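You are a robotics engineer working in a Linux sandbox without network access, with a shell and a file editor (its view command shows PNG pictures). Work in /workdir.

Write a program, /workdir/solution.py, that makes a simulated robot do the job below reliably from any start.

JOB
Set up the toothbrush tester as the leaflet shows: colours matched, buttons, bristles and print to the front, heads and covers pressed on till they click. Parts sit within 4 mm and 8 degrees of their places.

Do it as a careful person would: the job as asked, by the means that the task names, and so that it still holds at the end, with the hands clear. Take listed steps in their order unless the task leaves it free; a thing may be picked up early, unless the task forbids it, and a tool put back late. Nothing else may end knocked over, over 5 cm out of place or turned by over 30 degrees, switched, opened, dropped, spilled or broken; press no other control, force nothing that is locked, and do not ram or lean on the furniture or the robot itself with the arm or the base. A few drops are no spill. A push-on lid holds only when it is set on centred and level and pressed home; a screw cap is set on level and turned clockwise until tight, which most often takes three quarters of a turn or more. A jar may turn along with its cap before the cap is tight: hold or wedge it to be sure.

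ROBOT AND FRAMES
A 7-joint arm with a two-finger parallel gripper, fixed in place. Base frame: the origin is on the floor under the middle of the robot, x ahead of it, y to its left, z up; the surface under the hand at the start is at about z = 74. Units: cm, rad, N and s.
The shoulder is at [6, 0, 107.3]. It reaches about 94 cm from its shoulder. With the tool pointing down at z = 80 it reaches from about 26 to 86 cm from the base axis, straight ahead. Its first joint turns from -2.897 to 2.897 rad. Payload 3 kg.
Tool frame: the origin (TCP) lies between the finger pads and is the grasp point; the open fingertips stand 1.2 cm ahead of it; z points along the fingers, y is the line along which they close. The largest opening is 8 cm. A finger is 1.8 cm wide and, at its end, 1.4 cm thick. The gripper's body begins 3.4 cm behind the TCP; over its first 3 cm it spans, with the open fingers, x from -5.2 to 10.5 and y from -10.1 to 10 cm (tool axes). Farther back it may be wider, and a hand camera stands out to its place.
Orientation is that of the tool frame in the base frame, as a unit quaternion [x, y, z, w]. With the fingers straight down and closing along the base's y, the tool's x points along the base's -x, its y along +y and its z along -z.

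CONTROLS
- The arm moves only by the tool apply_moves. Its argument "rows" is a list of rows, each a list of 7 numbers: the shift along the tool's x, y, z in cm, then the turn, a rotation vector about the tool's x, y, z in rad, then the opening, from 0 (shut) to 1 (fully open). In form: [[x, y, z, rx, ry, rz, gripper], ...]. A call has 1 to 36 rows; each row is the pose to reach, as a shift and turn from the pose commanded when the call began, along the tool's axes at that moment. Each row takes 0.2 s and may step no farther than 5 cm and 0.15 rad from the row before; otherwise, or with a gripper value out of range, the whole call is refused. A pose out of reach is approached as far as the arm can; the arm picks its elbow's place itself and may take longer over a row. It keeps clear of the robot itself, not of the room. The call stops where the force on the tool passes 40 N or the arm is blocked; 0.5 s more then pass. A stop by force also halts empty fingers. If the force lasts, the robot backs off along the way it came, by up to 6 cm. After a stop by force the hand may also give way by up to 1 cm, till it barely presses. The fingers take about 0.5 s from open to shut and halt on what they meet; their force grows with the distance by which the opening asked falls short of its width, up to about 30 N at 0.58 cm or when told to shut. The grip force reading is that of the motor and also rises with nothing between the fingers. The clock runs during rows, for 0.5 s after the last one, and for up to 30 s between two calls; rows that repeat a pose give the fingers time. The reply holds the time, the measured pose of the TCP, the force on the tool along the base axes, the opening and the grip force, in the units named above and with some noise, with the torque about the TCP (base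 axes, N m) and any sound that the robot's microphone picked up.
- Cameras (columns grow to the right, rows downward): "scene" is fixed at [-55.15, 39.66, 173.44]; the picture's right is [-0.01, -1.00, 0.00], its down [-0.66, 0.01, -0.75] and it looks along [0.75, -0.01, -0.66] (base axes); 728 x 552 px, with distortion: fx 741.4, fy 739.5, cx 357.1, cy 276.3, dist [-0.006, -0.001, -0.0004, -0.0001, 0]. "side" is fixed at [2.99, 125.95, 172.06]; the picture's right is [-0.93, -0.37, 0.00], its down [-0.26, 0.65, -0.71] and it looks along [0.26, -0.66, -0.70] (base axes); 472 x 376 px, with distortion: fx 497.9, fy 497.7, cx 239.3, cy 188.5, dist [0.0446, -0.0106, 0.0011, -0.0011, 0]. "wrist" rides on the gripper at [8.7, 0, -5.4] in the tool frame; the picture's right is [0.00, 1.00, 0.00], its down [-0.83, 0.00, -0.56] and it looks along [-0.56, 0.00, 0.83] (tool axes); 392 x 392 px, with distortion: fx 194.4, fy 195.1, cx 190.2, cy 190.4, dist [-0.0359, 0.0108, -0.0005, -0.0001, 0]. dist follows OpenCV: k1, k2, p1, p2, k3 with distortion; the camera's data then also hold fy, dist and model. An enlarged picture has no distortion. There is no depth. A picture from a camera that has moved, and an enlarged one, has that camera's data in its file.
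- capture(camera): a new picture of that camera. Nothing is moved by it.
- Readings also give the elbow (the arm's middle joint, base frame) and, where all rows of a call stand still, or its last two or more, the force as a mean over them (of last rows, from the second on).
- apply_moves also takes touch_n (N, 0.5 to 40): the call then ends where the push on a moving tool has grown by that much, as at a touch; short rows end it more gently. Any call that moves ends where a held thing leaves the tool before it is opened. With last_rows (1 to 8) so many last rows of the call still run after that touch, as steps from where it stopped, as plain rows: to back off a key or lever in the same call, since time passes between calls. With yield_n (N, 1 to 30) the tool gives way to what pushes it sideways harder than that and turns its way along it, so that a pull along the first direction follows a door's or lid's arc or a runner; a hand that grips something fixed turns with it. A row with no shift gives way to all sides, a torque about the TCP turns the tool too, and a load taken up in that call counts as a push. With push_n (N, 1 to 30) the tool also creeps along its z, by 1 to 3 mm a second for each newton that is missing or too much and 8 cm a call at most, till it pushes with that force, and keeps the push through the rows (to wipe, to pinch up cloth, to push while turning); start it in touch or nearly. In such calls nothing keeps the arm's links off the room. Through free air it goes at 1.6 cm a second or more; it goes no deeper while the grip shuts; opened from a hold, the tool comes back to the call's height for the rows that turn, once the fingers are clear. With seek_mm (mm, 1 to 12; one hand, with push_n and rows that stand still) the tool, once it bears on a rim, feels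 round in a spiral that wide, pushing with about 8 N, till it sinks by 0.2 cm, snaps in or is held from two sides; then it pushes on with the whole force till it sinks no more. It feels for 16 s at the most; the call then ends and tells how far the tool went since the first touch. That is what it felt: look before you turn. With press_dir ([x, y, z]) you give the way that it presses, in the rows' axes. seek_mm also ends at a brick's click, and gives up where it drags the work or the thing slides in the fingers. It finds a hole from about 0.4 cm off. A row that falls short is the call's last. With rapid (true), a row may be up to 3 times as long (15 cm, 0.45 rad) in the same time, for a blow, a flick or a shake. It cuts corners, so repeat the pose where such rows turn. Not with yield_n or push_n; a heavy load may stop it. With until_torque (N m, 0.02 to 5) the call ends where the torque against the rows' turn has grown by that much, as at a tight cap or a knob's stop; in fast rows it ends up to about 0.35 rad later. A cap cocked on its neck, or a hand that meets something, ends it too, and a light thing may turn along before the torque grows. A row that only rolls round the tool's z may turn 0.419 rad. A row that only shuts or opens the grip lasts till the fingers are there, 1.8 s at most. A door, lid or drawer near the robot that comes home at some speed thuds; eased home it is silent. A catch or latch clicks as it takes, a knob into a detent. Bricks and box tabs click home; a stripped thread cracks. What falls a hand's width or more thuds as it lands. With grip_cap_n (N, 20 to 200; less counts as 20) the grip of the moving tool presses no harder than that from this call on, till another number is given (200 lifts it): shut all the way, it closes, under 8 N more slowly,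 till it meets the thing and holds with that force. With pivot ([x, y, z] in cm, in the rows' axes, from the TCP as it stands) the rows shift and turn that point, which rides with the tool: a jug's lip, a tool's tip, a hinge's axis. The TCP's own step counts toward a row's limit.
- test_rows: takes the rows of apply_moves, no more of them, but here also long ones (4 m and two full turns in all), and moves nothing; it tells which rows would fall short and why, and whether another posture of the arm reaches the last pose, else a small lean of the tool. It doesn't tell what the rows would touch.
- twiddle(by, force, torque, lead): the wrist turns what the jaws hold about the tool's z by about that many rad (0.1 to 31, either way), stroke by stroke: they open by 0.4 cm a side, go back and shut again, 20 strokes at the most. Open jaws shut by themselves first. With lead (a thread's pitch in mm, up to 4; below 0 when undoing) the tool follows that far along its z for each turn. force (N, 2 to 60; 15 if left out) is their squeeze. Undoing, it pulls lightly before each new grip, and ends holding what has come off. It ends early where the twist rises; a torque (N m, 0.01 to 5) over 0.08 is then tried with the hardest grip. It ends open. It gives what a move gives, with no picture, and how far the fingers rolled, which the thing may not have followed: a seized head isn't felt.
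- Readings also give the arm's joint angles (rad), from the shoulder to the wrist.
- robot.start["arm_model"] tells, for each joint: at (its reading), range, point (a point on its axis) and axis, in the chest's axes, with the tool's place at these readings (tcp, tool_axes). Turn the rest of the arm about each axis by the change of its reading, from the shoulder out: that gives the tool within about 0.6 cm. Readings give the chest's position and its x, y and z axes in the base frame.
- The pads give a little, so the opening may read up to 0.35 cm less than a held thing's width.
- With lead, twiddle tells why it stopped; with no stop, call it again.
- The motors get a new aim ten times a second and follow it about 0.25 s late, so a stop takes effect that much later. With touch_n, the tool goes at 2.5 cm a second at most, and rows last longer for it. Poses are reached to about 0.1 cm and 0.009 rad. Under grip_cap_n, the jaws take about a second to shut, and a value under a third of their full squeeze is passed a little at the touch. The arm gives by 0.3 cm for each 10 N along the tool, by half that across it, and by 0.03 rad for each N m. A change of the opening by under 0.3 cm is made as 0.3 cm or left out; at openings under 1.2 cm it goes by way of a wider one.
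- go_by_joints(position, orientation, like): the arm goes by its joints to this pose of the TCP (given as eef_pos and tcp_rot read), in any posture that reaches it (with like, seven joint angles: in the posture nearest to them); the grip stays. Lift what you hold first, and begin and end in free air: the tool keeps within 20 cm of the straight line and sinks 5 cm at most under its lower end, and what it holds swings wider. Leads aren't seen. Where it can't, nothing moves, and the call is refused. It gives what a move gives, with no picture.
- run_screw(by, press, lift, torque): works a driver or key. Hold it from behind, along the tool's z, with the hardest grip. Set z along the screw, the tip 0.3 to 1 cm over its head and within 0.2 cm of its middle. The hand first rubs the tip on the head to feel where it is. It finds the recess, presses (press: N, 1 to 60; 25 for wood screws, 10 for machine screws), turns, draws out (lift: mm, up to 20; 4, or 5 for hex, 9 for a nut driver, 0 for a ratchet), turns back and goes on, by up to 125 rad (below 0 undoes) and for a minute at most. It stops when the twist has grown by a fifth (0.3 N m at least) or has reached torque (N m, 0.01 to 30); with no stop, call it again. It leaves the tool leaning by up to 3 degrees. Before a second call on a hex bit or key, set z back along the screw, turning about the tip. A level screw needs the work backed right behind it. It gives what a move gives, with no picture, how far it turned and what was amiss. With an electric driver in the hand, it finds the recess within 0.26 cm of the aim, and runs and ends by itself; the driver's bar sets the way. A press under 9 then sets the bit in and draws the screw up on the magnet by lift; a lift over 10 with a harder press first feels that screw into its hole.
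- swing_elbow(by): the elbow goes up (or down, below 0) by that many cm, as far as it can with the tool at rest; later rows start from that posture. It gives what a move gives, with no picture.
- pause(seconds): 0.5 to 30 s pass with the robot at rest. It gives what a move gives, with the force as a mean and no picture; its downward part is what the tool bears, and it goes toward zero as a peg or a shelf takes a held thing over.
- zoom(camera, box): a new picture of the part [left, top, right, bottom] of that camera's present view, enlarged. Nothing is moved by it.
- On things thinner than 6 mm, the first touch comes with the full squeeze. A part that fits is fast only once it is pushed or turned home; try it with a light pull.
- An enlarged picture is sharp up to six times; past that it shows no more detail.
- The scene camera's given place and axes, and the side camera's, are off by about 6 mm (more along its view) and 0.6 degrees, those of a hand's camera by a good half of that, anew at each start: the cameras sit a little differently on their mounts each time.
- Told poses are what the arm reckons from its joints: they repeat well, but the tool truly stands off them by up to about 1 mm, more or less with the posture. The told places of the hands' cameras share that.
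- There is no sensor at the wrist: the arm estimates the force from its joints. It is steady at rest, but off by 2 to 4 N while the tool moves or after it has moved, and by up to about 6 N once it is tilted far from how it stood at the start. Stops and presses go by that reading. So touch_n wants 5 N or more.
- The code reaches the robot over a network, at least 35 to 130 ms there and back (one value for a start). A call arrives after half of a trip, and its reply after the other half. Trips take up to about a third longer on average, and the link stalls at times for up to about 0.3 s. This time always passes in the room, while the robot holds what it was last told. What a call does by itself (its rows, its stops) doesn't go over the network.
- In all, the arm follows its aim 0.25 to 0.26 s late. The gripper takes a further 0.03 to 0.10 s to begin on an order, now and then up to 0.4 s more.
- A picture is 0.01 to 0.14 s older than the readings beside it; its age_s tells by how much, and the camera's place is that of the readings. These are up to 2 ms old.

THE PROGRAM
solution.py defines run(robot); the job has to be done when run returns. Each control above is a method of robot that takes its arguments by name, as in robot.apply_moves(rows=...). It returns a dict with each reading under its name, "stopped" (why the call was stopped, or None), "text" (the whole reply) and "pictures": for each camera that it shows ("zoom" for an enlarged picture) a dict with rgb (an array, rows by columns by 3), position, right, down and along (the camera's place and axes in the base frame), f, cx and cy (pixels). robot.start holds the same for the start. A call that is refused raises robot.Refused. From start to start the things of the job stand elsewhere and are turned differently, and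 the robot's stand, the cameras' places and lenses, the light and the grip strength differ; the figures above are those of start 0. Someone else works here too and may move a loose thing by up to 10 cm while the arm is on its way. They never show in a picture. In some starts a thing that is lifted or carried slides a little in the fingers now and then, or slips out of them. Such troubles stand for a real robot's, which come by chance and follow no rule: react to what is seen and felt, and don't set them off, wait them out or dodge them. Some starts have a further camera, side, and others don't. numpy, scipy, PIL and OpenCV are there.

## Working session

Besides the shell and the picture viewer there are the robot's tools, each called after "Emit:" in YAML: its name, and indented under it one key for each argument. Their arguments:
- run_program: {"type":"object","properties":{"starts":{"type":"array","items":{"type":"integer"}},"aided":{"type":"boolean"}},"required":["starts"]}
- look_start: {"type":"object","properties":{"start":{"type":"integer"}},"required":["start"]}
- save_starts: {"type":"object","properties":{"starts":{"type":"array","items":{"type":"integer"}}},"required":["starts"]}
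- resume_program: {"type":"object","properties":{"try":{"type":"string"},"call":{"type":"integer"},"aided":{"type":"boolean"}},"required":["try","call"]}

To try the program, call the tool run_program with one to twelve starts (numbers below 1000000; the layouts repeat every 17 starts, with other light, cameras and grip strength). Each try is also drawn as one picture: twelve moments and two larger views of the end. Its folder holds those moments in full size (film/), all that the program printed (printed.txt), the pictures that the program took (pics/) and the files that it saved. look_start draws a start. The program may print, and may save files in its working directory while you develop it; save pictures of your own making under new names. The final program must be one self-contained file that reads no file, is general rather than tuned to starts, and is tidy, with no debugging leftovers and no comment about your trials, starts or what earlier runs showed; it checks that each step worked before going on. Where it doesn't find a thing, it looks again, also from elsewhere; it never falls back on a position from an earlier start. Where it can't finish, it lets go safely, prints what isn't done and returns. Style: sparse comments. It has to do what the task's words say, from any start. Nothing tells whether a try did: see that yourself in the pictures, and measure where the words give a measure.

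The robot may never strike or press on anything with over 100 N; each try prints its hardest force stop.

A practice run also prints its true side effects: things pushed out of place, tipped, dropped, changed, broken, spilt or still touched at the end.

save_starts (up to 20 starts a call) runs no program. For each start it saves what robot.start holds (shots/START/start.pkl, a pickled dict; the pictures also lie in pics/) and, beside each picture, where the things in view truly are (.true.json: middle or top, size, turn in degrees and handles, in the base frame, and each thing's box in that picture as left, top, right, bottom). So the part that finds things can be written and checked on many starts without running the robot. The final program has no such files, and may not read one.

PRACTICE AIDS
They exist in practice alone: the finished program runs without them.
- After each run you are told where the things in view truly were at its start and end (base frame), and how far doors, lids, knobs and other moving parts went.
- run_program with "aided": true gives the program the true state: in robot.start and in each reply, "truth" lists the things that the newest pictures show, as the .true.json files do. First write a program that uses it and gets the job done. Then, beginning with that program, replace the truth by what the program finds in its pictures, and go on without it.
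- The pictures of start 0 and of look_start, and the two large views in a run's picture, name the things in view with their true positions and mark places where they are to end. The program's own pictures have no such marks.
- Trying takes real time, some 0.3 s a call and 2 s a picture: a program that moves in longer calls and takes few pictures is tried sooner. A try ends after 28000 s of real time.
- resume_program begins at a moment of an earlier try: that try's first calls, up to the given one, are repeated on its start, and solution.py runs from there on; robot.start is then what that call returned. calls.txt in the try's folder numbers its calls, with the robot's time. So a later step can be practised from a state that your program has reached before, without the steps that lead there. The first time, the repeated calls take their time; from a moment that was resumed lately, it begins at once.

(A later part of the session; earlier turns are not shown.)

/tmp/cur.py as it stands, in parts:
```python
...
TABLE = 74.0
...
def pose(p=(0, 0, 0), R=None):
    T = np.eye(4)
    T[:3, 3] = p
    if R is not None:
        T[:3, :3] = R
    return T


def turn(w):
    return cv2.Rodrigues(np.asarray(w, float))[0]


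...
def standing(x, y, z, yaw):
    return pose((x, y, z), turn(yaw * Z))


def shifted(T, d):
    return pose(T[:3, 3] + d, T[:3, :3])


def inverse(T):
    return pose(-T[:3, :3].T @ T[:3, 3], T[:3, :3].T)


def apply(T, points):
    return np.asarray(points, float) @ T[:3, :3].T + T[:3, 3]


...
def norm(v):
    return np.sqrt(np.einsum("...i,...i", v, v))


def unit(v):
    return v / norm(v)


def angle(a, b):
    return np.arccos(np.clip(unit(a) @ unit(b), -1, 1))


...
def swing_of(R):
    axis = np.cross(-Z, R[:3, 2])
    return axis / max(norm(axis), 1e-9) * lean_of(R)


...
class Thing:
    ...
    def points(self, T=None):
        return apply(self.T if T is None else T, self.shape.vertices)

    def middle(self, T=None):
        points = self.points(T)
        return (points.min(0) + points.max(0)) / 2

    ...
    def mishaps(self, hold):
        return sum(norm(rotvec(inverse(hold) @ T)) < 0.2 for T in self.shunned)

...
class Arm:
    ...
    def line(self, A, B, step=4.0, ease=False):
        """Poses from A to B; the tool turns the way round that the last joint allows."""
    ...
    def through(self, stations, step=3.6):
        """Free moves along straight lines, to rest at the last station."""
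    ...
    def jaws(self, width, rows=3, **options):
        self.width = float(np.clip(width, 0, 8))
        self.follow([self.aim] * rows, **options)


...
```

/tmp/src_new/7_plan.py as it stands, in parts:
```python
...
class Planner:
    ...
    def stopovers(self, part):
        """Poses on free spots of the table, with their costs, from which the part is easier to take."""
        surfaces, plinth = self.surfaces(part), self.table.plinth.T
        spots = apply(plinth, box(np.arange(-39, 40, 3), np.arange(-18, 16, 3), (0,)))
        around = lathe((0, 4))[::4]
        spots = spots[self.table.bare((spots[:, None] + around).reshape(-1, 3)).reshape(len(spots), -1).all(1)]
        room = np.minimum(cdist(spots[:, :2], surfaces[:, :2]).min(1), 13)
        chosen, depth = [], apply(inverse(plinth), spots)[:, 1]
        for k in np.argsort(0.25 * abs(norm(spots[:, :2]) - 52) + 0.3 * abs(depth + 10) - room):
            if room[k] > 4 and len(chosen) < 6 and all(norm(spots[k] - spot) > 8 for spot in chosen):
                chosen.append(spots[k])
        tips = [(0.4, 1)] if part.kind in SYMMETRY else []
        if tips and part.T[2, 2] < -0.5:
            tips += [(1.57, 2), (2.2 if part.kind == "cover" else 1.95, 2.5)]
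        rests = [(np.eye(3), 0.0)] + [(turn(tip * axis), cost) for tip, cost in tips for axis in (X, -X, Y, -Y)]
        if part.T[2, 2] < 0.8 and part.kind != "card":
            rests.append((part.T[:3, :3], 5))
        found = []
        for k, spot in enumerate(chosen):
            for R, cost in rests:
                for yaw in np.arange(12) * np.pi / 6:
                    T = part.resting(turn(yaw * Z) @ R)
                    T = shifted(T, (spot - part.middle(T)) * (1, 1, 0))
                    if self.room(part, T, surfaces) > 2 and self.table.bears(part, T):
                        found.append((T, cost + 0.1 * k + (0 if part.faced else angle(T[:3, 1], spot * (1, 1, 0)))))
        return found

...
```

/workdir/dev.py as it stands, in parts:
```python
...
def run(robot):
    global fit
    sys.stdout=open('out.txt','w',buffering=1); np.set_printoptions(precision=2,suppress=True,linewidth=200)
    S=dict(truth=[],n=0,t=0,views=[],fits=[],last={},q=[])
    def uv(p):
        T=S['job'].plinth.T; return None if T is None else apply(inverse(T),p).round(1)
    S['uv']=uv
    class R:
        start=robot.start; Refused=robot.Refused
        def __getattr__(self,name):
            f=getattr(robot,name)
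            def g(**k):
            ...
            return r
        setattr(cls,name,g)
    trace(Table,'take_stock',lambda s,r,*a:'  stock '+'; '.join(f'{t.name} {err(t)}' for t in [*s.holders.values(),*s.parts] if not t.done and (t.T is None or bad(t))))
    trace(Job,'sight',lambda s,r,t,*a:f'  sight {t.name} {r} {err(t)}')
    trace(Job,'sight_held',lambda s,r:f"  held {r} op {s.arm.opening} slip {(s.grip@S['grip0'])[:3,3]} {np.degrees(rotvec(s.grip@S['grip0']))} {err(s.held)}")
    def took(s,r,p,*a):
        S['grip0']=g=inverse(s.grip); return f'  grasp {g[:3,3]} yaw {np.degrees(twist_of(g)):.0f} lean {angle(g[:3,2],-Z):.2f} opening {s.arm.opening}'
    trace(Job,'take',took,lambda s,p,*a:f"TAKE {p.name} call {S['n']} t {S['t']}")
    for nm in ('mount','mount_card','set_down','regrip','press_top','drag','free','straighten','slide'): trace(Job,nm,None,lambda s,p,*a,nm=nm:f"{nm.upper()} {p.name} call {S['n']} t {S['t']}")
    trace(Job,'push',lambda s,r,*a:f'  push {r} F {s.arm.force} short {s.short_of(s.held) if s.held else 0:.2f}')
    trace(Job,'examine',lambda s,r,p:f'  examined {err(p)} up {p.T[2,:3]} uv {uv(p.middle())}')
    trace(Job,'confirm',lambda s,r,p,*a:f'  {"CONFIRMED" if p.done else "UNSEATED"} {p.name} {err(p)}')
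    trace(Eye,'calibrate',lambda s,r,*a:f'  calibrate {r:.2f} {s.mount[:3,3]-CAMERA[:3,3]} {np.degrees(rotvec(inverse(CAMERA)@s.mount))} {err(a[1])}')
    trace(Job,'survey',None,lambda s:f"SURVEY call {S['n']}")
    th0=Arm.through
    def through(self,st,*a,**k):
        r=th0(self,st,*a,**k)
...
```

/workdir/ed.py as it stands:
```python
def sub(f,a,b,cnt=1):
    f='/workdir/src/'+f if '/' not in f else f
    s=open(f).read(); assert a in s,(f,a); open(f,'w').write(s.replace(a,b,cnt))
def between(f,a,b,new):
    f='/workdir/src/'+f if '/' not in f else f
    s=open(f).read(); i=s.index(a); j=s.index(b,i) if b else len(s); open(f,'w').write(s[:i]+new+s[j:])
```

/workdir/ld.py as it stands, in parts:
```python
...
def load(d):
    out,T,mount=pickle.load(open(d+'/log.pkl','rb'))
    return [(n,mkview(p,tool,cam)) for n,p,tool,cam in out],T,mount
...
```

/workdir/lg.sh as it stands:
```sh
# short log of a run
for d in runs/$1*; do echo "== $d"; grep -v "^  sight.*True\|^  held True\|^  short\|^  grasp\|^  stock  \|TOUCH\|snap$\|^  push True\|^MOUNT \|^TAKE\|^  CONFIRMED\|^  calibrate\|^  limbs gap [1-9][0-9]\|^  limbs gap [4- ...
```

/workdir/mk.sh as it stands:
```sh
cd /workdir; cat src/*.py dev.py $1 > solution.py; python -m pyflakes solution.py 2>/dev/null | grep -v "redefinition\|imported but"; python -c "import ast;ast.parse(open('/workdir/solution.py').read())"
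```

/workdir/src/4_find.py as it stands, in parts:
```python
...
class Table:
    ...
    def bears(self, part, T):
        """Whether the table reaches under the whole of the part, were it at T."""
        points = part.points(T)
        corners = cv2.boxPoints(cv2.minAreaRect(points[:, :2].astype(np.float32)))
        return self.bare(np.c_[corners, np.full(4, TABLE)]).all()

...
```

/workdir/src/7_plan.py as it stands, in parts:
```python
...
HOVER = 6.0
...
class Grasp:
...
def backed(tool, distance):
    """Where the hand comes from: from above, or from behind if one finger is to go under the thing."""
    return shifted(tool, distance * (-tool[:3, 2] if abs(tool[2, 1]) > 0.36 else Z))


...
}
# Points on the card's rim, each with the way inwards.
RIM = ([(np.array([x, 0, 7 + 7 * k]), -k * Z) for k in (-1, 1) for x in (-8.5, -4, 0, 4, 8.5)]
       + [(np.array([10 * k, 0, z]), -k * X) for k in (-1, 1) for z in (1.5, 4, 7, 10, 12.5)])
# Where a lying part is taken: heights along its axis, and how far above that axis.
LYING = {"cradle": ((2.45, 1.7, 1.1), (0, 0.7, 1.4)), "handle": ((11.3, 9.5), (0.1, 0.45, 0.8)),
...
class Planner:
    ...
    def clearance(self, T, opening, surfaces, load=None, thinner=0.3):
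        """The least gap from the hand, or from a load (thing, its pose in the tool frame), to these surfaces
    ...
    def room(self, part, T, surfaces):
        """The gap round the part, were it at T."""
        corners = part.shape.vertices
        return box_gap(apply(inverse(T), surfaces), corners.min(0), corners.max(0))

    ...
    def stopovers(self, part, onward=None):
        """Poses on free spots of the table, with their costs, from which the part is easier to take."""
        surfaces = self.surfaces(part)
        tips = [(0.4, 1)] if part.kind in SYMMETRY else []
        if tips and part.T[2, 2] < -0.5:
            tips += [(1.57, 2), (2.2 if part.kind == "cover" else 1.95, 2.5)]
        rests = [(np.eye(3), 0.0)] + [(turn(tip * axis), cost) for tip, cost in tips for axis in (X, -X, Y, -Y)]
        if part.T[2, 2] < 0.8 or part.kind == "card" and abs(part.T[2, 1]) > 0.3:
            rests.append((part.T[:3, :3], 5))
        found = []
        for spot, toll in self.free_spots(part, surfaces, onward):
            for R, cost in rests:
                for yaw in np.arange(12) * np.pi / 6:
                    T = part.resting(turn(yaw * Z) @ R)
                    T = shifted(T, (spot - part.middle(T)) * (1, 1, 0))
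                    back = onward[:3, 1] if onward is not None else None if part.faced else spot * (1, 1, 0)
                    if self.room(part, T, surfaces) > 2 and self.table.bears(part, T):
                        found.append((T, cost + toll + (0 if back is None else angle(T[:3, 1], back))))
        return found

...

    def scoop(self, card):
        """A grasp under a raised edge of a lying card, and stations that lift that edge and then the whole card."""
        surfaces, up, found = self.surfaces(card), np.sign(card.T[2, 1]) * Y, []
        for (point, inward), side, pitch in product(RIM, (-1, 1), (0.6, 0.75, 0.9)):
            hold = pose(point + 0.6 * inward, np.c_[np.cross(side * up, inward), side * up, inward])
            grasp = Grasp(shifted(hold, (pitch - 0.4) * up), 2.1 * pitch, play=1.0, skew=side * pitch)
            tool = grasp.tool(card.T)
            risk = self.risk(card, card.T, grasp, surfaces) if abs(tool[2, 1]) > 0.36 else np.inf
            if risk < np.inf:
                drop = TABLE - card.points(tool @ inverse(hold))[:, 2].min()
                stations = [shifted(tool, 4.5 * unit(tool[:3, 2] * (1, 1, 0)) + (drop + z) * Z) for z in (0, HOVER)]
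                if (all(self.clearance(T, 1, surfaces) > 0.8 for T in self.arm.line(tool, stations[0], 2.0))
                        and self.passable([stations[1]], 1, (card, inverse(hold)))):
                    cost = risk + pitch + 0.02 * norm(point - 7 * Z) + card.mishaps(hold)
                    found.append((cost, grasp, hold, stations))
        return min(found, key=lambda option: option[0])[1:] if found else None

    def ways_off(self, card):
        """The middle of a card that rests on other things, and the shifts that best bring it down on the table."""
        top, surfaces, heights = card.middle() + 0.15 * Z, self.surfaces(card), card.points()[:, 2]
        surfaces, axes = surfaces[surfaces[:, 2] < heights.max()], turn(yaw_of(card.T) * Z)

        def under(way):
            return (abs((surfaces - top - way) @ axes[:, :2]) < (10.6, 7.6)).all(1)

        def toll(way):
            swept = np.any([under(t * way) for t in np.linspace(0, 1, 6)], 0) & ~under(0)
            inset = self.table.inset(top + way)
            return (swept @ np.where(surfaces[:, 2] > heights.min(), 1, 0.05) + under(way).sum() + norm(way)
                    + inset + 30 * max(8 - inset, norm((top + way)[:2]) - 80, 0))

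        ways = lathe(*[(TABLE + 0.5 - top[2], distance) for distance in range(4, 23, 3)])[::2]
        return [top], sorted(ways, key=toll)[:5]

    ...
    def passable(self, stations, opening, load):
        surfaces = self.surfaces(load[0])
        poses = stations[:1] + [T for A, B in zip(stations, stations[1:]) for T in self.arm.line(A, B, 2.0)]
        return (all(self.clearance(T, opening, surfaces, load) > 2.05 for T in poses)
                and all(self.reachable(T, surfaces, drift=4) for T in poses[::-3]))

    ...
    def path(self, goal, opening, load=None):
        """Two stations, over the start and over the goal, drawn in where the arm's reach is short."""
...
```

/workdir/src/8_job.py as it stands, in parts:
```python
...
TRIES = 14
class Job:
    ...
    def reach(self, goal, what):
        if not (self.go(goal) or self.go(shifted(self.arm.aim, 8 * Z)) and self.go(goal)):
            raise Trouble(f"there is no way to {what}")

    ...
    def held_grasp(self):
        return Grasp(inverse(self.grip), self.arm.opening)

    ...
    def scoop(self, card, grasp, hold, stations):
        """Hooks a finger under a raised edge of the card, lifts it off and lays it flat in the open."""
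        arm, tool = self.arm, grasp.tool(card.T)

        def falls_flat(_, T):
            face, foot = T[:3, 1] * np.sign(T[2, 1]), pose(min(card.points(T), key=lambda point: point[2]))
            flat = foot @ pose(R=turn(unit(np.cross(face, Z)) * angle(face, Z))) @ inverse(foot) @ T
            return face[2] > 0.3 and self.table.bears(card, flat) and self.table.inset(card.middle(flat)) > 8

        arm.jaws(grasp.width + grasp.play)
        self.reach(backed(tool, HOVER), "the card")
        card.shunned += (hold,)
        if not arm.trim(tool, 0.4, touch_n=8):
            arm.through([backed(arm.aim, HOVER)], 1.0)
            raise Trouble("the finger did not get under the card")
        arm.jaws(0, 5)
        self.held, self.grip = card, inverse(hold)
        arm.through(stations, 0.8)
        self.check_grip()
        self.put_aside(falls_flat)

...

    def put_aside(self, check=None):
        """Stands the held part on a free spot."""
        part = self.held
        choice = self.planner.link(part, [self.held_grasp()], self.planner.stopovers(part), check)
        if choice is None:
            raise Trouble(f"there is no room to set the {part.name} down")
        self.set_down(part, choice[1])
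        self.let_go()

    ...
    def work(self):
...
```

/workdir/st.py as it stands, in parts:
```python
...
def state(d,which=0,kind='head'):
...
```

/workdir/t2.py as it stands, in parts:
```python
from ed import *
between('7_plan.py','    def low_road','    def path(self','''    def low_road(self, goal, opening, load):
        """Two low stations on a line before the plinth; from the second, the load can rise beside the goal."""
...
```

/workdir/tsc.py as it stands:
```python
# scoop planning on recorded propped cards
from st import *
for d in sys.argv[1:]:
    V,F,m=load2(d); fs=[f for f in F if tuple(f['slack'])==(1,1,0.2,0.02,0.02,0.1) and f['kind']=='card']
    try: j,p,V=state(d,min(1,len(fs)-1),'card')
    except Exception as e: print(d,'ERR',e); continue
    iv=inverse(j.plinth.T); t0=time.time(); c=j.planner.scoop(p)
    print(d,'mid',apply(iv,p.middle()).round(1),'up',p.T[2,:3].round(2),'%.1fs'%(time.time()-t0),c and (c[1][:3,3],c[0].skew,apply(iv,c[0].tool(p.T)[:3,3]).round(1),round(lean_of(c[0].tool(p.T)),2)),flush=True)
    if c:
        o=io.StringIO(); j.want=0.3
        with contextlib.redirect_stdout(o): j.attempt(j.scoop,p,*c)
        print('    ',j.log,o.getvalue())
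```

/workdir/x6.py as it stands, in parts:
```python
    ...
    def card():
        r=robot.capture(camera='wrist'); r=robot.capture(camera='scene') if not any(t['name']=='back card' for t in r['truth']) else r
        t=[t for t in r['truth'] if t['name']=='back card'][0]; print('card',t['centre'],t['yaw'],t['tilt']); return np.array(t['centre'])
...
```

```bash
cd /workdir && cat > /tmp/e4.py <<'EOF'
import sys; sys.path.insert(0,'/workdir')
from ed import *
between('7_plan.py','    def scoop(self, card):','    def ways_off','''    def scoop(self, card):
        """A grasp under a raised edge of a lying card, how the card then hangs from it, and stations that tilt
        the card up about its far edge and lift it."""
        surfaces, up, found = self.surfaces(card), np.sign(card.T[2, 1]) * Y, []
        for (point, across), side, pitch in product(RIM, (-1, 1), (0.75, 0.9, 1.05, 1.15)):
            hold = pose(point + 0.6 * unit(across), np.c_[np.cross(side * up, unit(across)), side * up, unit(across)])
            grasp = Grasp(shifted(hold, (pitch - 0.4) * up), 2.1 * pitch, play=1.0, skew=side * pitch)
            risk = self.risk(card, card.T, grasp, surfaces)
            if risk < np.inf:
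                tool = grasp.tool(card.T)
                hanging = tool @ inverse(hold)
                way = apply(card.T - hanging, point + across) * (0.85, 0.85, 0)
                stations = [shifted(tool, way + (TABLE + z - card.points(hanging)[:, 2].min()) * Z) for z in (0, HOVER)]
                if (all(self.clearance(T, 1, surfaces) > 0.42 for T in self.arm.line(tool, stations[0], 2.0))
                        and self.passable(stations[1:], 1, (card, inverse(hold)))):
                    cost = risk + 3 * pitch + 0.02 * norm(point - 7 * Z) + card.mishaps(hold)
                    found.append((cost, grasp, hold, stations))
        return min(found, key=lambda option: option[0])[1:] if found else None

''')
between('7_plan.py',"# Points on the card's rim",'# Where a lying part','''# Points on the card's rim, each with the way across to the far edge.
RIM = ([(np.array([x, 0, 7 + 7 * k]), -14 * k * Z) for k in (-1, 1) for x in (-9, -4, 0, 4, 9)]
       + [(np.array([10 * k, 0, z]), -20 * k * X) for k in (-1, 1) for z in (1, 4, 7, 10, 13)])
''')
sub('8_job.py','''            flat = foot @ pose(R=turn(unit(np.cross(face, Z)) * angle(face, Z))) @ inverse(foot) @ T
            return face[2] > 0.3 and self.table''','''            flat = foot @ pose(R=turn(swing_of(pose(R=np.c_[X, Y, -face])) * -1)) @ inverse(foot) @ T
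            return face[2] > 0.15 and self.table''')
EOF
python /tmp/e4.py; export OMP_NUM_THREADS=1 OPENBLAS_NUM_THREADS=1; python tsc.py runs/040_start412 runs/029_start25[01235] runs/027_start25[135] runs/035_start340
```

```text
runs/040_start412 mid [12.4 10.3  2.4] up [-0.   -0.95  0.31] 0.3s (array([-9.4,  0. , 13. ]), -1.05, array([15.5, -0.1,  4.9]), np.float64(0.6))
     ['DOWN[ 34. -17.]'] 
runs/029_start250 mid [31.2 15.3  1.7] up [ 0.   -0.98  0.22] 0.2s None
runs/029_start251 mid [31.  14.5  1.9] up [-0.    0.97  0.23] 0.2s None
runs/029_start252 mid [-26.5  -8.3   2.2] up [-0.    0.96  0.3 ] 0.3s (array([ 9.4,  0. , 10. ]), -1.05, array([-33.8,  -1.9,   3.7]), np.float64(0.59))
     ['DOWN[ 11. -16.]'] 
runs/029_start253 mid [31.  -2.2  2.8] up [-0.  1. -0.] 0.4s (array([-9.4,  0. ,  7. ]), 1.05, array([40.3, -3.5,  3.4]), np.float64(0.52))
     ['DOWN[-22. -19.]'] 
runs/029_start255 mid [-13.3  11.5   1.9] up [-0.   -0.97  0.24] 0.3s (array([ 9.4,  0. , 13. ]), -1.05, array([-22.7,   5.8,   4. ]), np.float64(0.57))
     ['DOWN[-33.  15.]'] 
runs/027_start251 mid [23.8  0.1  3.1] up [ 0.01  1.   -0.02] 0.5s (array([-9.4,  0. ,  7. ]), 1.05, array([32.1, -4.3,  3.6]), np.float64(0.54))
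     ['DOWN[-17. -12.]'] 
runs/027_start253 mid [29.9 -4.1  2.6] up [0.06 0.96 0.28] 0.5s (array([ 4. ,  0. , 13.4]), -0.9, array([26.9,  2.3,  5.1]), np.float64(0.39))
     ['DOWN[-20. -15.]'] 
runs/027_start255 mid [-12.5  10.    2.1] up [-0.   -0.96  0.27] 0.4s (array([ 9.4,  0. , 13. ]), -1.05, array([-21.9,   4.4,   4.4]), np.float64(0.58))
     ['DOWN[-30.  15.]'] 
runs/035_start340 mid [27.2 -2.3  2. ] up [-0.   -0.97 -0.25] 0.5s (array([9.4, 0. , 1. ]), 1.05, array([36. , -8.8,  4.1]), np.float64(0.57))
     ['DOWN[-24.   3.]'] 
```

```bash
cd /workdir && cat > /tmp/e5.py <<'EOF'
import sys; sys.path.insert(0,'/workdir')
from ed import *
sub('7_plan.py','''        if part.T[2, 2] < 0.8 or part.kind == "card" and abs(part.T[2, 1]) > 0.3:
''','''        if part.T[2, 2] < 0.8 and part.kind != "card":
''')
sub('7_plan.py','''    def ways_off(self, card):''','''    def beds(self, card):
        """Poses, with their costs, from which the slanting card falls flat on open ground near the table's edge."""
        face, foot = card.T[:3, 1] * np.sign(card.T[2, 1]), min(card.points(), key=lambda point: point[2])
        slanting = shifted(card.T, -foot)
        flat = pose(R=turn(unit(np.cross(face, Z)) * angle(face, Z))) @ slanting
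        surfaces, found = self.surfaces(card), []
        for along, inset, yaw in product(np.arange(-48, 49, 4), (10, 13), np.arange(12) * np.pi / 6):
            place = self.table.edge @ standing(along, inset, 0, yaw) @ pose(-card.middle(flat) * (1, 1, 0))
            if self.room(card, place @ flat, surfaces) > 1.5 and self.table.bears(card, shifted(place @ flat, 0 * Z)):
                found.append((place @ slanting, 0.05 * norm(card.middle(place @ flat) - card.middle())))
        return found

    def ways_off(self, card):''')
sub('7_plan.py','shifted(place @ flat, 0 * Z)','place @ flat')
between('8_job.py','''
        def falls_flat''','        arm.jaws(grasp.width + grasp.play)\n        self.reach(backed(tool, HOVER), "the card")','')
sub('8_job.py','self.put_aside(falls_flat)','self.put_aside(places=self.planner.beds(card))')
sub('8_job.py','def put_aside(self, check=None):','def put_aside(self, check=None, places=None):')
sub('8_job.py','[self.held_grasp()], self.planner.stopovers(part), check)','[self.held_grasp()], places or self.planner.stopovers(part), check)')
EOF
python /tmp/e5.py; export OMP_NUM_THREADS=1 OPENBLAS_NUM_THREADS=1; python tsc.py runs/040_start412 runs/029_start25[235] runs/027_start25[135] runs/035_start340
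cat > mkstate.py <<'EOF'
# python mkstate.py RUNDIR : saves what the job knew just before the card, for xr.py
from ld import *
import sys
V,F,m=pickle.load(open(sys.argv[1]+'/log.pkl','rb'))
f=[f for f in F if f['kind']=='card' and tuple(f['slack'])==(1,1,0.2,0.02,0.02,0.1)][0]
pickle.dump((m,f['others'],f['T']),open('/workdir/state.pkl','wb'))
EOF
cat > xr.py <<'EOF'

# resume with the twelve brush parts done
def experiment(robot):
    j=Job(robot); t=j.table; m,O,cT=pickle.load(open('/workdir/state.pkl','rb')); j.eye.mount=m; O=list(O)
    for th in [t.plinth,t.leaflet,*t.holders.values(),*t.parts[:12]]:
        i=[k for k,o in enumerate(O) if o[:2]==(th.kind,th.ink)][0]; th.T=O.pop(i)[2]
    for k in range(3):
        c,h,e,o=t.parts[k:12:3]; c.base,c.seat=t.plinth,tuple(apply(inverse(t.plinth.T),c.T[:3,3])); h.base,h.seat=c,(0,0,2.2); e.base,e.seat=h,(0,0,13.); o.base,o.seat=e,(0,-.3,5.1); e.clicked=o.clicked=True
    for p in t.parts[:12]: p.done=True
    card=t.parts[-1]; card.base,card.seat=t.plinth,(0,4.6,1.2); card.lost=cT; card.fallen=globals().get('FALLEN',True); card.tries=TRIES-globals().get('LEFT',7)
    j.prepare=j.survey; j.work()
EOF
sed -i "s/'straighten','slide')/'straighten','slide','scoop')/" dev.py; python mkstate.py runs/040_start412; sh mk.sh xr.py
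```

```text
runs/040_start412 mid [12.4 10.3  2.4] up [-0.   -0.95  0.31] 0.3s (array([-9.4,  0. , 13. ]), -1.05, array([15.5, -0.1,  4.9]), np.float64(0.6))
     ['DOWN[ 34. -12.]'] 
runs/029_start252 mid [-26.5  -8.3   2.2] up [-0.    0.96  0.3 ] 0.3s (array([ 9.4,  0. , 10. ]), -1.05, array([-33.8,  -1.9,   3.7]), np.float64(0.59))
     ['DOWN[-40. -16.]'] 
runs/029_start253 mid [31.  -2.2  2.8] up [-0.  1. -0.] 0.4s (array([-9.4,  0. ,  7. ]), 1.05, array([40.3, -3.5,  3.4]), np.float64(0.52))
     ['DOWN[ 44. -19.]'] 
runs/029_start255 mid [-13.3  11.5   1.9] up [-0.   -0.97  0.24] 0.3s (array([ 9.4,  0. , 13. ]), -1.05, array([-22.7,   5.8,   4. ]), np.float64(0.57))
     ['DOWN[-53.  -7.]'] 
runs/027_start251 mid [23.8  0.1  3.1] up [ 0.01  1.   -0.02] 0.5s (array([-9.4,  0. ,  7. ]), 1.05, array([32.1, -4.3,  3.6]), np.float64(0.54))
     ['DOWN[ 36. -12.]'] 
runs/027_start253 mid [29.9 -4.1  2.6] up [0.06 0.96 0.28] 0.5s (array([ 4. ,  0. , 13.4]), -0.9, array([26.9,  2.3,  5.1]), np.float64(0.39))
     ['DOWN[ 55. -14.]'] 
runs/027_start255 mid [-12.5  10.    2.1] up [-0.   -0.96  0.27] 0.4s (array([ 9.4,  0. , 13. ]), -1.05, array([-21.9,   4.4,   4.4]), np.float64(0.58))
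     ['DOWN[-53.  -7.]'] 
runs/035_start340 mid [27.2 -2.3  2. ] up [-0.   -0.97 -0.25] 0.5s (array([9.4, 0. , 1. ]), 1.05, array([36. , -8.8,  4.1]), np.float64(0.57))
     ['DOWN[ 47. -18.]'] 
```

Emit:
resume_program:
  try: "040_start412"
  call: 409
  aided: true

```text
start 412: the program ran to its end; ended at 766 s after 44 calls; force stops 0; side effects: tb card is still touched; picture: runs/041_start412/film.png
truly, at the start (base frame, cm): brush cradle middle [3.2, 56.3, 75.6], turned -7.0 degrees; teal toothbrush handle middle [12.3, 60.8, 82.0], turned -55.0 degrees; brush cradle middle [30.3, 30.6, 75.6], turned -149.0 degrees; pink toothbrush handle middle [15.9, 55.7, 82.0], turned -55.0 degrees; brush cradle middle [0.5, 76.6, 75.6], turned 164.0 degrees; black toothbrush handle middle [8.8, 65.9, 82.0], turned -55.0 degrees; back card middle [68.6, 27.5, 81.4], turned -52.0 degrees; teal brush head middle [57.1, 18.1, 78.7], turned -37.0 degrees; teal head cover middle [32.3, 19.3, 75.0], turned -42.0 degrees; pink brush head middle [48.3, 24.7, 78.7], turned -37.0 degrees; pink head cover middle [48.1, 14.4, 75.0], turned -139.0 degrees; black brush head middle [52.7, 21.4, 78.7], turned -37.0 degrees; black head cover middle [36.7, 16.6, 75.0], turned -13.0 degrees; handle holder middle [12.3, 60.8, 75.7], turned -55.0 degrees
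truly, at the end (base frame, cm): brush cradle middle [41.0, 37.1, 77.9], turned -45.0 degrees; teal toothbrush handle middle [30.0, 48.2, 85.9], turned -45.0 degrees; brush cradle middle [30.0, 48.2, 77.9], turned -45.0 degrees; pink toothbrush handle middle [35.6, 42.7, 85.9], turned -45.0 degrees; brush cradle middle [35.6, 42.7, 77.9], turned 135.0 degrees; black toothbrush handle middle [41.0, 37.2, 85.9], turned -45.0 degrees; back card middle [52.4, 4.0, 89.7], turned 47.0 degrees; teal brush head middle [30.0, 48.2, 95.0], turned -45.0 degrees; teal head cover middle [29.8, 48.0, 97.6], turned -45.0 degrees; pink brush head middle [35.5, 42.6, 95.0], turned -45.0 degrees; pink head cover middle [35.4, 42.5, 97.6], turned -135.0 degrees; black brush head middle [40.9, 37.1, 95.0], turned -46.0 degrees; black head cover middle [40.8, 36.9, 97.6], turned -46.0 degrees; head holder middle [52.8, 21.5, 75.3], turned -37.0 degrees; poster holder middle [69.0, 27.7, 75.3], turned -55.0 degrees
```

```bash
cd /workdir && cut -c1-220 runs/041_start412/out.txt | tail -40
```

```text
  File "solution.py", line 2193, in g
    n=len(S['fits']); r=f(self,*a,**k)
                        ~^^^^^^^^^^^^^
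  File "solution.py", line 1837, in take
    grasp = self.approach(part, direct)
  File "solution.py", line 1755, in approach
    self.free(part)
    ~~~~~~~~~^^^^^^
  File "solution.py", line 2193, in g
    n=len(S['fits']); r=f(self,*a,**k)
                        ~^^^^^^^^^^^^^
  File "solution.py", line 1763, in free
    self.shift_card(part)
    ~~~~~~~~~~~~~~~^^^^^^
  File "solution.py", line 1795, in shift_card
    self.scoop(card, *choice)
    ~~~~~~~~~~^^^^^^^^^^^^^^^
  File "solution.py", line 2193, in g
    n=len(S['fits']); r=f(self,*a,**k)
                        ~^^^^^^^^^^^^^
  File "solution.py", line 1815, in scoop
    self.put_aside(places=self.planner.beds(card))
    ~~~~~~~~~~~~~~^^^^^^^^^^^^^^^^^^^^^^^^^^^^^^^^
  File "solution.py", line 1913, in put_aside
    self.set_down(part, choice[1])
    ~~~~~~~~~~~~~^^^^^^^^^^^^^^^^^
  File "solution.py", line 2193, in g
    n=len(S['fits']); r=f(self,*a,**k)
                        ~^^^^^^^^^^^^^
  File "solution.py", line 1891, in set_down
    self.sight_held()
    ~~~~~~~~~~~~~~~^^
  File "solution.py", line 2194, in g
    if after: print(after(self,r,*a),'share %.2f v%s'%(max([x['share'] for x in S['fits'][n:]]),S['fits'][-1]['views'][-1]) if len(S['fits'])>n else '')
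                    ~~~~~^^^^^^^^^^^
  File "solution.py", line 2199, in <lambda>
    trace(Job,'sight_held',lambda s,r:f"  held {r} op {s.arm.opening} slip {(s.grip@S['grip0'])[:3,3]} {np.degrees(rotvec(s.grip@S['grip0']))} {err(s.held)}")
                                                                                    ~^^^^^^^^^
KeyError: 'grip0'
END calls 44 t 765.9 done 12
```

View /workdir/runs/041_start412/film.png

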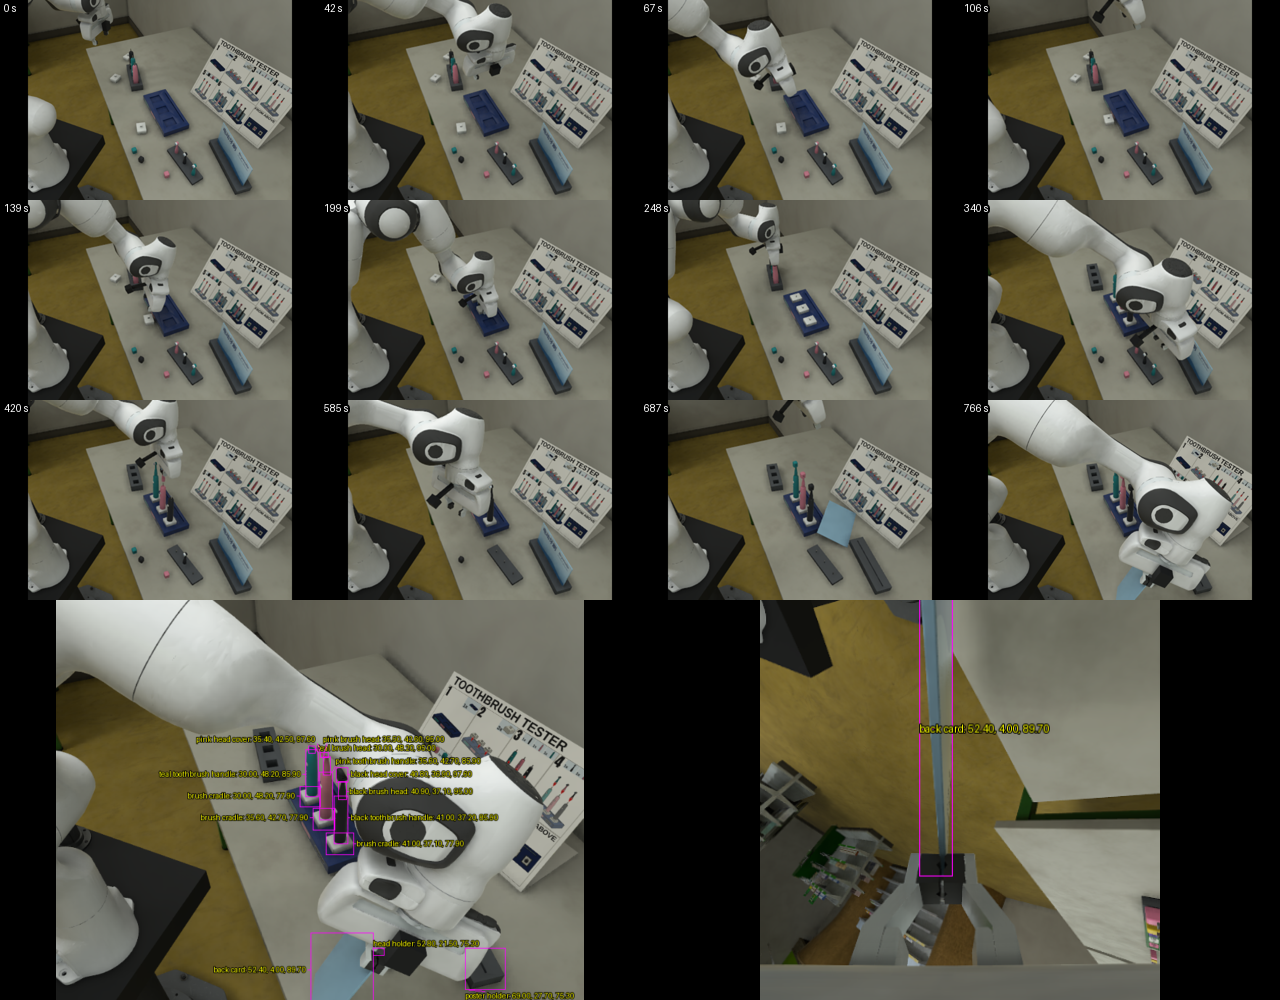

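```bash
cd /workdir && sed -i "s/S=dict(truth=\[\],/S=dict(grip0=np.eye(4),truth=[],/" dev.py && sh mk.sh xr.py
```

```text
(no output)
```

Emit:
resume_program:
  try: "040_start412"
  call: 409
  aided: true

```text
start 412: the program ran to its end; ended at 1044 s after 180 calls; force stops 0; side effects: none; picture: runs/042_start412/film.png
truly, at the start (base frame, cm): brush cradle middle [3.2, 56.3, 75.6], turned -7.0 degrees; teal toothbrush handle middle [12.3, 60.8, 82.0], turned -55.0 degrees; brush cradle middle [30.3, 30.6, 75.6], turned -149.0 degrees; pink toothbrush handle middle [15.9, 55.7, 82.0], turned -55.0 degrees; brush cradle middle [0.5, 76.6, 75.6], turned 164.0 degrees; black toothbrush handle middle [8.8, 65.9, 82.0], turned -55.0 degrees; back card middle [68.6, 27.5, 81.4], turned -52.0 degrees; teal brush head middle [57.1, 18.1, 78.7], turned -37.0 degrees; teal head cover middle [32.3, 19.3, 75.0], turned -42.0 degrees; pink brush head middle [48.3, 24.7, 78.7], turned -37.0 degrees; pink head cover middle [48.1, 14.4, 75.0], turned -139.0 degrees; black brush head middle [52.7, 21.4, 78.7], turned -37.0 degrees; black head cover middle [36.7, 16.6, 75.0], turned -13.0 degrees; handle holder middle [12.3, 60.8, 75.7], turned -55.0 degrees
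truly, at the end (base frame, cm): brush cradle middle [41.0, 37.1, 77.9], turned -45.0 degrees; teal toothbrush handle middle [30.0, 48.2, 85.9], turned -45.0 degrees; brush cradle middle [30.0, 48.2, 77.9], turned -45.0 degrees; pink toothbrush handle middle [35.6, 42.7, 85.9], turned -45.0 degrees; brush cradle middle [35.6, 42.7, 77.9], turned 135.0 degrees; black toothbrush handle middle [41.0, 37.2, 85.9], turned -45.0 degrees; back card middle [39.5, 46.6, 82.2], turned -45.0 degrees; teal brush head middle [30.0, 48.2, 95.0], turned -45.0 degrees; teal head cover middle [29.8, 48.0, 97.6], turned -45.0 degrees; pink brush head middle [35.5, 42.6, 95.0], turned -45.0 degrees; pink head cover middle [35.4, 42.5, 97.6], turned -135.0 degrees; black brush head middle [40.9, 37.1, 95.0], turned -46.0 degrees; black head cover middle [40.8, 36.9, 97.6], turned -46.0 degrees; head holder middle [52.8, 21.5, 75.3], turned -37.0 degrees; poster holder middle [69.0, 27.7, 75.3], turned -55.0 degrees
```

```bash
cd /workdir && cut -c1-200 runs/042_start412/out.txt | tail -60
```

```text
SURVEY call 1
  stock  share 1.00 v4
TAKE card call 20 t 695.0
  examined err [-0.06  0.04 -0.09] yaw -0.3 tilt 72.1/73 up [0.   0.95 0.31] uv [12.4 10.3  2.2] share 0.97 v7
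FREE card call 28 t 715.8
SCOOP card call 28 t 715.8
   !! leaflet [66.3, 58.5, 87.3] -33.0 -> [67.7, 60.6, 87.3] -36.0 tilt 0 uv [10.2 34.3 13.4]
SET_DOWN card call 36 t 748.7
  held False op 0.2 slip [13.    0.2   9.45] [ 127.03    0.19 -127.  ] err [0.43 0.53 0.99] yaw -1.0 tilt 71.9/72 share 0.88 v8
the card had to be slid, and wants a new look
SURVEY call 46
  stock  share 0.95 v13
TAKE card call 66 t 810.6
  examined err [-0.08  0.02 -0.01] yaw -0.1 tilt 90.1/90 up [-0.  1. -0.] uv [ 40.6 -18.5   0.2] share 1.00 v16
FREE card call 75 t 832.5
SLIDE card call 75 t 832.5
   [80] {'touch_n': 7} uv [ 40.6 -18.5   1.6] F [-1.1, 0.5, 1.1] op 7.98 in row 23: TOUCH 
   !! back card [52.0, 1.8, 74.1] 17.0 -> [51.1, 1.5, 74.1] 1.0 tilt 90 uv [ 40.1 -19.3   0.2]
the card had to be slid, and wants a new look
SURVEY call 86
  stock card err [-0.61 -0.3   0.06] yaw 175.0 tilt 90.0/90 share 0.96 v21
TAKE card call 106 t 905.3
  examined err [-0.1  -0.03 -0.03] yaw 0.0 tilt 89.4/90 up [-0.    1.    0.01] uv [ 39.9 -19.4   0.1] share 1.00 v24
  grasp [ 8.97  0.   12.95] yaw 180 lean 0.97 opening 0.31 share 1.00 v24
  held False op 0.31 slip [-0.   -0.01  0.1 ] [ 0.26 -0.13  0.03] err [ 0.03  0.05 -0.07] yaw -0.1 tilt 89.2/89 share 0.88 v25
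SET_DOWN card call 124 t 943.4
  held True op 0.31 slip [0.01 0.01 0.09] [ 0.11 -0.08  0.06] err [-0.04 -0.03  0.  ] yaw -0.1 tilt 0.4/0 share 0.93 v26
   [128] {'touch_n': 7} uv [35.8 -9.7 13. ] F [-3.2, -1.1, 2.2] op 0.31 in row 18: TOUCH 
REGRIP card call 128 t 956.0
  held True op 0.31 slip [-0.03  0.01 -0.01] [ 0.01 -0.05  0.05] err [-0.04  0.04  0.02] yaw -0.0 tilt 0.1/0 share 0.92 v27
MOUNT_CARD card call 133 t 963.3
  held False op 0.31 slip [-0.06 -0.01 -0.01] [ 0.05 -0.13 -0.03] err [-0.07 -0.06  0.  ] yaw -0.1 tilt 7.4/7 share 0.79 v28
  sight plinth True err [-0.05 -0.02  0.08] yaw 0.1 tilt 0.0/0 share 0.70 v29
  held True op 0.31 slip [-0.04 -0.02  0.01] [-0.11 -0.12  0.06] err [-0.1   0.07 -0.1 ] yaw 0.4 tilt 7.2/7 share 0.95 v30
  sight plinth True err [-0.08  0.03  0.02] yaw 0.1 tilt 0.0/0 share 0.95 v31
   [149] {'touch_n': 7} uv [ 9.1  4.6 14.3] F [-1.9, -4.3, 1.2] op 0.31 in row 9: TOUCH 
  CONFIRMED card err [-0.07 -0.09 -0.09] yaw 0.1 tilt 2.0/2 share 0.98 v34
SURVEY call 162
  stock  share 0.95 v39
the tester is set up
END calls 180 t 1043.5 done 13
```

```bash
cd /workdir && cat > /tmp/e6.py <<'EOF'
import sys; sys.path.insert(0,'/workdir')
from ed import *
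between('7_plan.py','''                tool = grasp.tool(card.T)
                hanging''','''                    cost = risk + 3''','''                tool = grasp.tool(card.T)
                lever = tool[:3, 3] - apply(card.T, point + across)
                stations = [shifted(tool, (turn(tilt * tool[:3, 0]) @ lever - lever) * (0.8, 0.8, 1))
                            for tilt in np.linspace(0, grasp.skew, 9)]
                stations.append(shifted(stations[-1], HOVER * Z))
                if (all(self.clearance(T, 1, surfaces) > 0.42 for T in stations)
                        and self.passable(stations[-1:], 1, (card, inverse(hold)))):
''')
sub('8_job.py','        arm.through(stations, 0.8)\n','        arm.through(stations[1:], 1.2)\n')
EOF
python /tmp/e6.py; sed -n '/def scoop/,/def ways_off/p' src/7_plan.py; sed -n '/def shift_card/,/def slide/p' src/8_job.py; sh mk.sh xr.py
```

```text
    def scoop(self, card):
        """A grasp under a raised edge of a lying card, how the card then hangs from it, and stations that tilt
        the card up about its far edge and lift it."""
        surfaces, up, found = self.surfaces(card), np.sign(card.T[2, 1]) * Y, []
        for (point, across), side, pitch in product(RIM, (-1, 1), (0.75, 0.9, 1.05, 1.15)):
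            hold = pose(point + 0.6 * unit(across), np.c_[np.cross(side * up, unit(across)), side * up, unit(across)])
            grasp = Grasp(shifted(hold, (pitch - 0.4) * up), 2.1 * pitch, play=1.0, skew=side * pitch)
            risk = self.risk(card, card.T, grasp, surfaces)
            if risk < np.inf:
                tool = grasp.tool(card.T)
                lever = tool[:3, 3] - apply(card.T, point + across)
                stations = [shifted(tool, (turn(tilt * tool[:3, 0]) @ lever - lever) * (0.8, 0.8, 1))
                            for tilt in np.linspace(0, grasp.skew, 9)]
                stations.append(shifted(stations[-1], HOVER * Z))
                if (all(self.clearance(T, 1, surfaces) > 0.42 for T in stations)
                        and self.passable(stations[-1:], 1, (card, inverse(hold)))):
                    cost = risk + 3 * pitch + 0.02 * norm(point - 7 * Z) + card.mishaps(hold)
                    found.append((cost, grasp, hold, stations))
        return min(found, key=lambda option: option[0])[1:] if found else None

    def beds(self, card):
        """Poses, with their costs, from which the slanting card falls flat on open ground near the table's edge."""
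        face, foot = card.T[:3, 1] * np.sign(card.T[2, 1]), min(card.points(), key=lambda point: point[2])
        slanting = shifted(card.T, -foot)
        flat = pose(R=turn(unit(np.cross(face, Z)) * angle(face, Z))) @ slanting
        surfaces, found = self.surfaces(card), []
        for along, inset, yaw in product(np.arange(-48, 49, 4), (10, 13), np.arange(12) * np.pi / 6):
            place = self.table.edge @ standing(along, inset, 0, yaw) @ pose(-card.middle(flat) * (1, 1, 0))
            if self.room(card, place @ flat, surfaces) > 1.5 and self.table.bears(card, place @ flat):
                found.append((place @ slanting, 0.05 * norm(card.middle(place @ flat) - card.middle())))
        return found

    def ways_off(self, card):
    def shift_card(self, card):
        """Moves a lying card on: off what it rests on, or else to the table's edge."""
        if self.table.edge is None:
            raise Trouble("the table's edge was not found")
        if card.middle()[2] < TABLE + 0.6:
            self.slide(card)
        elif choice := self.planner.scoop(card):
            self.scoop(card, *choice)
        elif choice := self.planner.way_out(card):
            self.drag(card, *choice)
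        else:
            raise Trouble("the card is hemmed in")
        card.lost = card.T

    def scoop(self, card, grasp, hold, stations):
        """Hooks a finger under a raised edge of the card, lifts it off and lays it flat in the open."""
        arm, tool = self.arm, grasp.tool(card.T)
        arm.jaws(grasp.width + grasp.play)
        self.reach(backed(tool, HOVER), "the card")
        card.shunned += (hold,)
        if not arm.trim(tool, 0.4, touch_n=8):
            arm.through([backed(arm.aim, HOVER)], 1.0)
            raise Trouble("the finger did not get under the card")
        arm.jaws(0, 5)
        self.held, self.grip = card, inverse(hold)
        arm.through(stations[1:], 1.2)
        self.check_grip()
        self.put_aside(places=self.planner.beds(card))

    def slide(self, card):
```

Emit:
resume_program:
  try: "040_start412"
  call: 409
  aided: true

```text
start 412: the program ran to its end; ended at 1040 s after 179 calls; force stops 0; side effects: none; picture: runs/043_start412/film.png
truly, at the start (base frame, cm): brush cradle middle [3.2, 56.3, 75.6], turned -7.0 degrees; teal toothbrush handle middle [12.3, 60.8, 82.0], turned -55.0 degrees; brush cradle middle [30.3, 30.6, 75.6], turned -149.0 degrees; pink toothbrush handle middle [15.9, 55.7, 82.0], turned -55.0 degrees; brush cradle middle [0.5, 76.6, 75.6], turned 164.0 degrees; black toothbrush handle middle [8.8, 65.9, 82.0], turned -55.0 degrees; back card middle [68.6, 27.5, 81.4], turned -52.0 degrees; teal brush head middle [57.1, 18.1, 78.7], turned -37.0 degrees; teal head cover middle [32.3, 19.3, 75.0], turned -42.0 degrees; pink brush head middle [48.3, 24.7, 78.7], turned -37.0 degrees; pink head cover middle [48.1, 14.4, 75.0], turned -139.0 degrees; black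 brush head middle [52.7, 21.4, 78.7], turned -37.0 degrees; black head cover middle [36.7, 16.6, 75.0], turned -13.0 degrees; handle holder middle [12.3, 60.8, 75.7], turned -55.0 degrees
truly, at the end (base frame, cm): brush cradle middle [41.0, 37.1, 77.9], turned -45.0 degrees; teal toothbrush handle middle [30.0, 48.2, 85.9], turned -45.0 degrees; brush cradle middle [30.0, 48.2, 77.9], turned -45.0 degrees; pink toothbrush handle middle [35.6, 42.7, 85.9], turned -45.0 degrees; brush cradle middle [35.6, 42.7, 77.9], turned 135.0 degrees; black toothbrush handle middle [41.0, 37.2, 85.9], turned -45.0 degrees; back card middle [39.8, 46.9, 82.2], turned -45.0 degrees; teal brush head middle [30.0, 48.2, 95.0], turned -45.0 degrees; teal head cover middle [29.8, 48.0, 97.6], turned -45.0 degrees; pink brush head middle [35.5, 42.6, 95.0], turned -45.0 degrees; pink head cover middle [35.4, 42.5, 97.6], turned -135.0 degrees; black brush head middle [40.9, 37.1, 95.0], turned -46.0 degrees; black head cover middle [40.8, 36.9, 97.6], turned -46.0 degrees; head holder middle [52.8, 21.5, 75.3], turned -37.0 degrees; poster holder middle [68.9, 27.7, 75.3], turned -54.0 degrees
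```

```bash
cd /workdir && sh lg.sh 043 200 30; tail -2 runs/043*/out.txt
```

```text
== runs/043_start412
SURVEY call 1
  examined err [-0.05  0.04 -0.1 ] yaw -0.2 tilt 72.1/73 up [0.   0.95 0.31] uv [12.4 10.3  2.2] share 0.97 v7
FREE card call 28 t 716.7
SCOOP card call 28 t 716.7
   [44] {} uv [ 44.1 -14.4  20.1] F [-0.5, 1.0, 0.8] op 1.99  thud
the card had to be slid, and wants a new look
SURVEY call 45
  examined err [-0.02 -0.01 -0.02] yaw -0.1 tilt 90.1/90 up [-0.  1. -0.] uv [ 40.1 -15.3   0.1] share 1.00 v16
FREE card call 75 t 829.8
SLIDE card call 75 t 829.8
   !! back card [53.9, 4.3, 74.1] 25.0 -> [52.9, 3.1, 74.1] 19.0 tilt 90 uv [ 40.3 -16.9   0.2]
   !! back card [52.9, 3.1, 74.1] 19.0 -> [51.3, 1.5, 74.1] 4.0 tilt 90 uv [ 40.3 -19.1   0.2]
the card had to be slid, and wants a new look
SURVEY call 88
  examined err [-0.    0.01 -0.03] yaw -0.0 tilt 89.5/90 up [-0.    1.    0.01] uv [ 40.6 -19.6   0.1] share 1.00 v24
  held False op 0.31 slip [ 0.01 -0.02  0.1 ] [ 0.27 -0.12  0.01] err [-0.05  0.03 -0.03] yaw -0.2 tilt 88.9/89 share 0.89 v25
SURVEY call 161
END calls 179 t 1039.4 done 13
the tester is set up
END calls 179 t 1039.4 done 13
```

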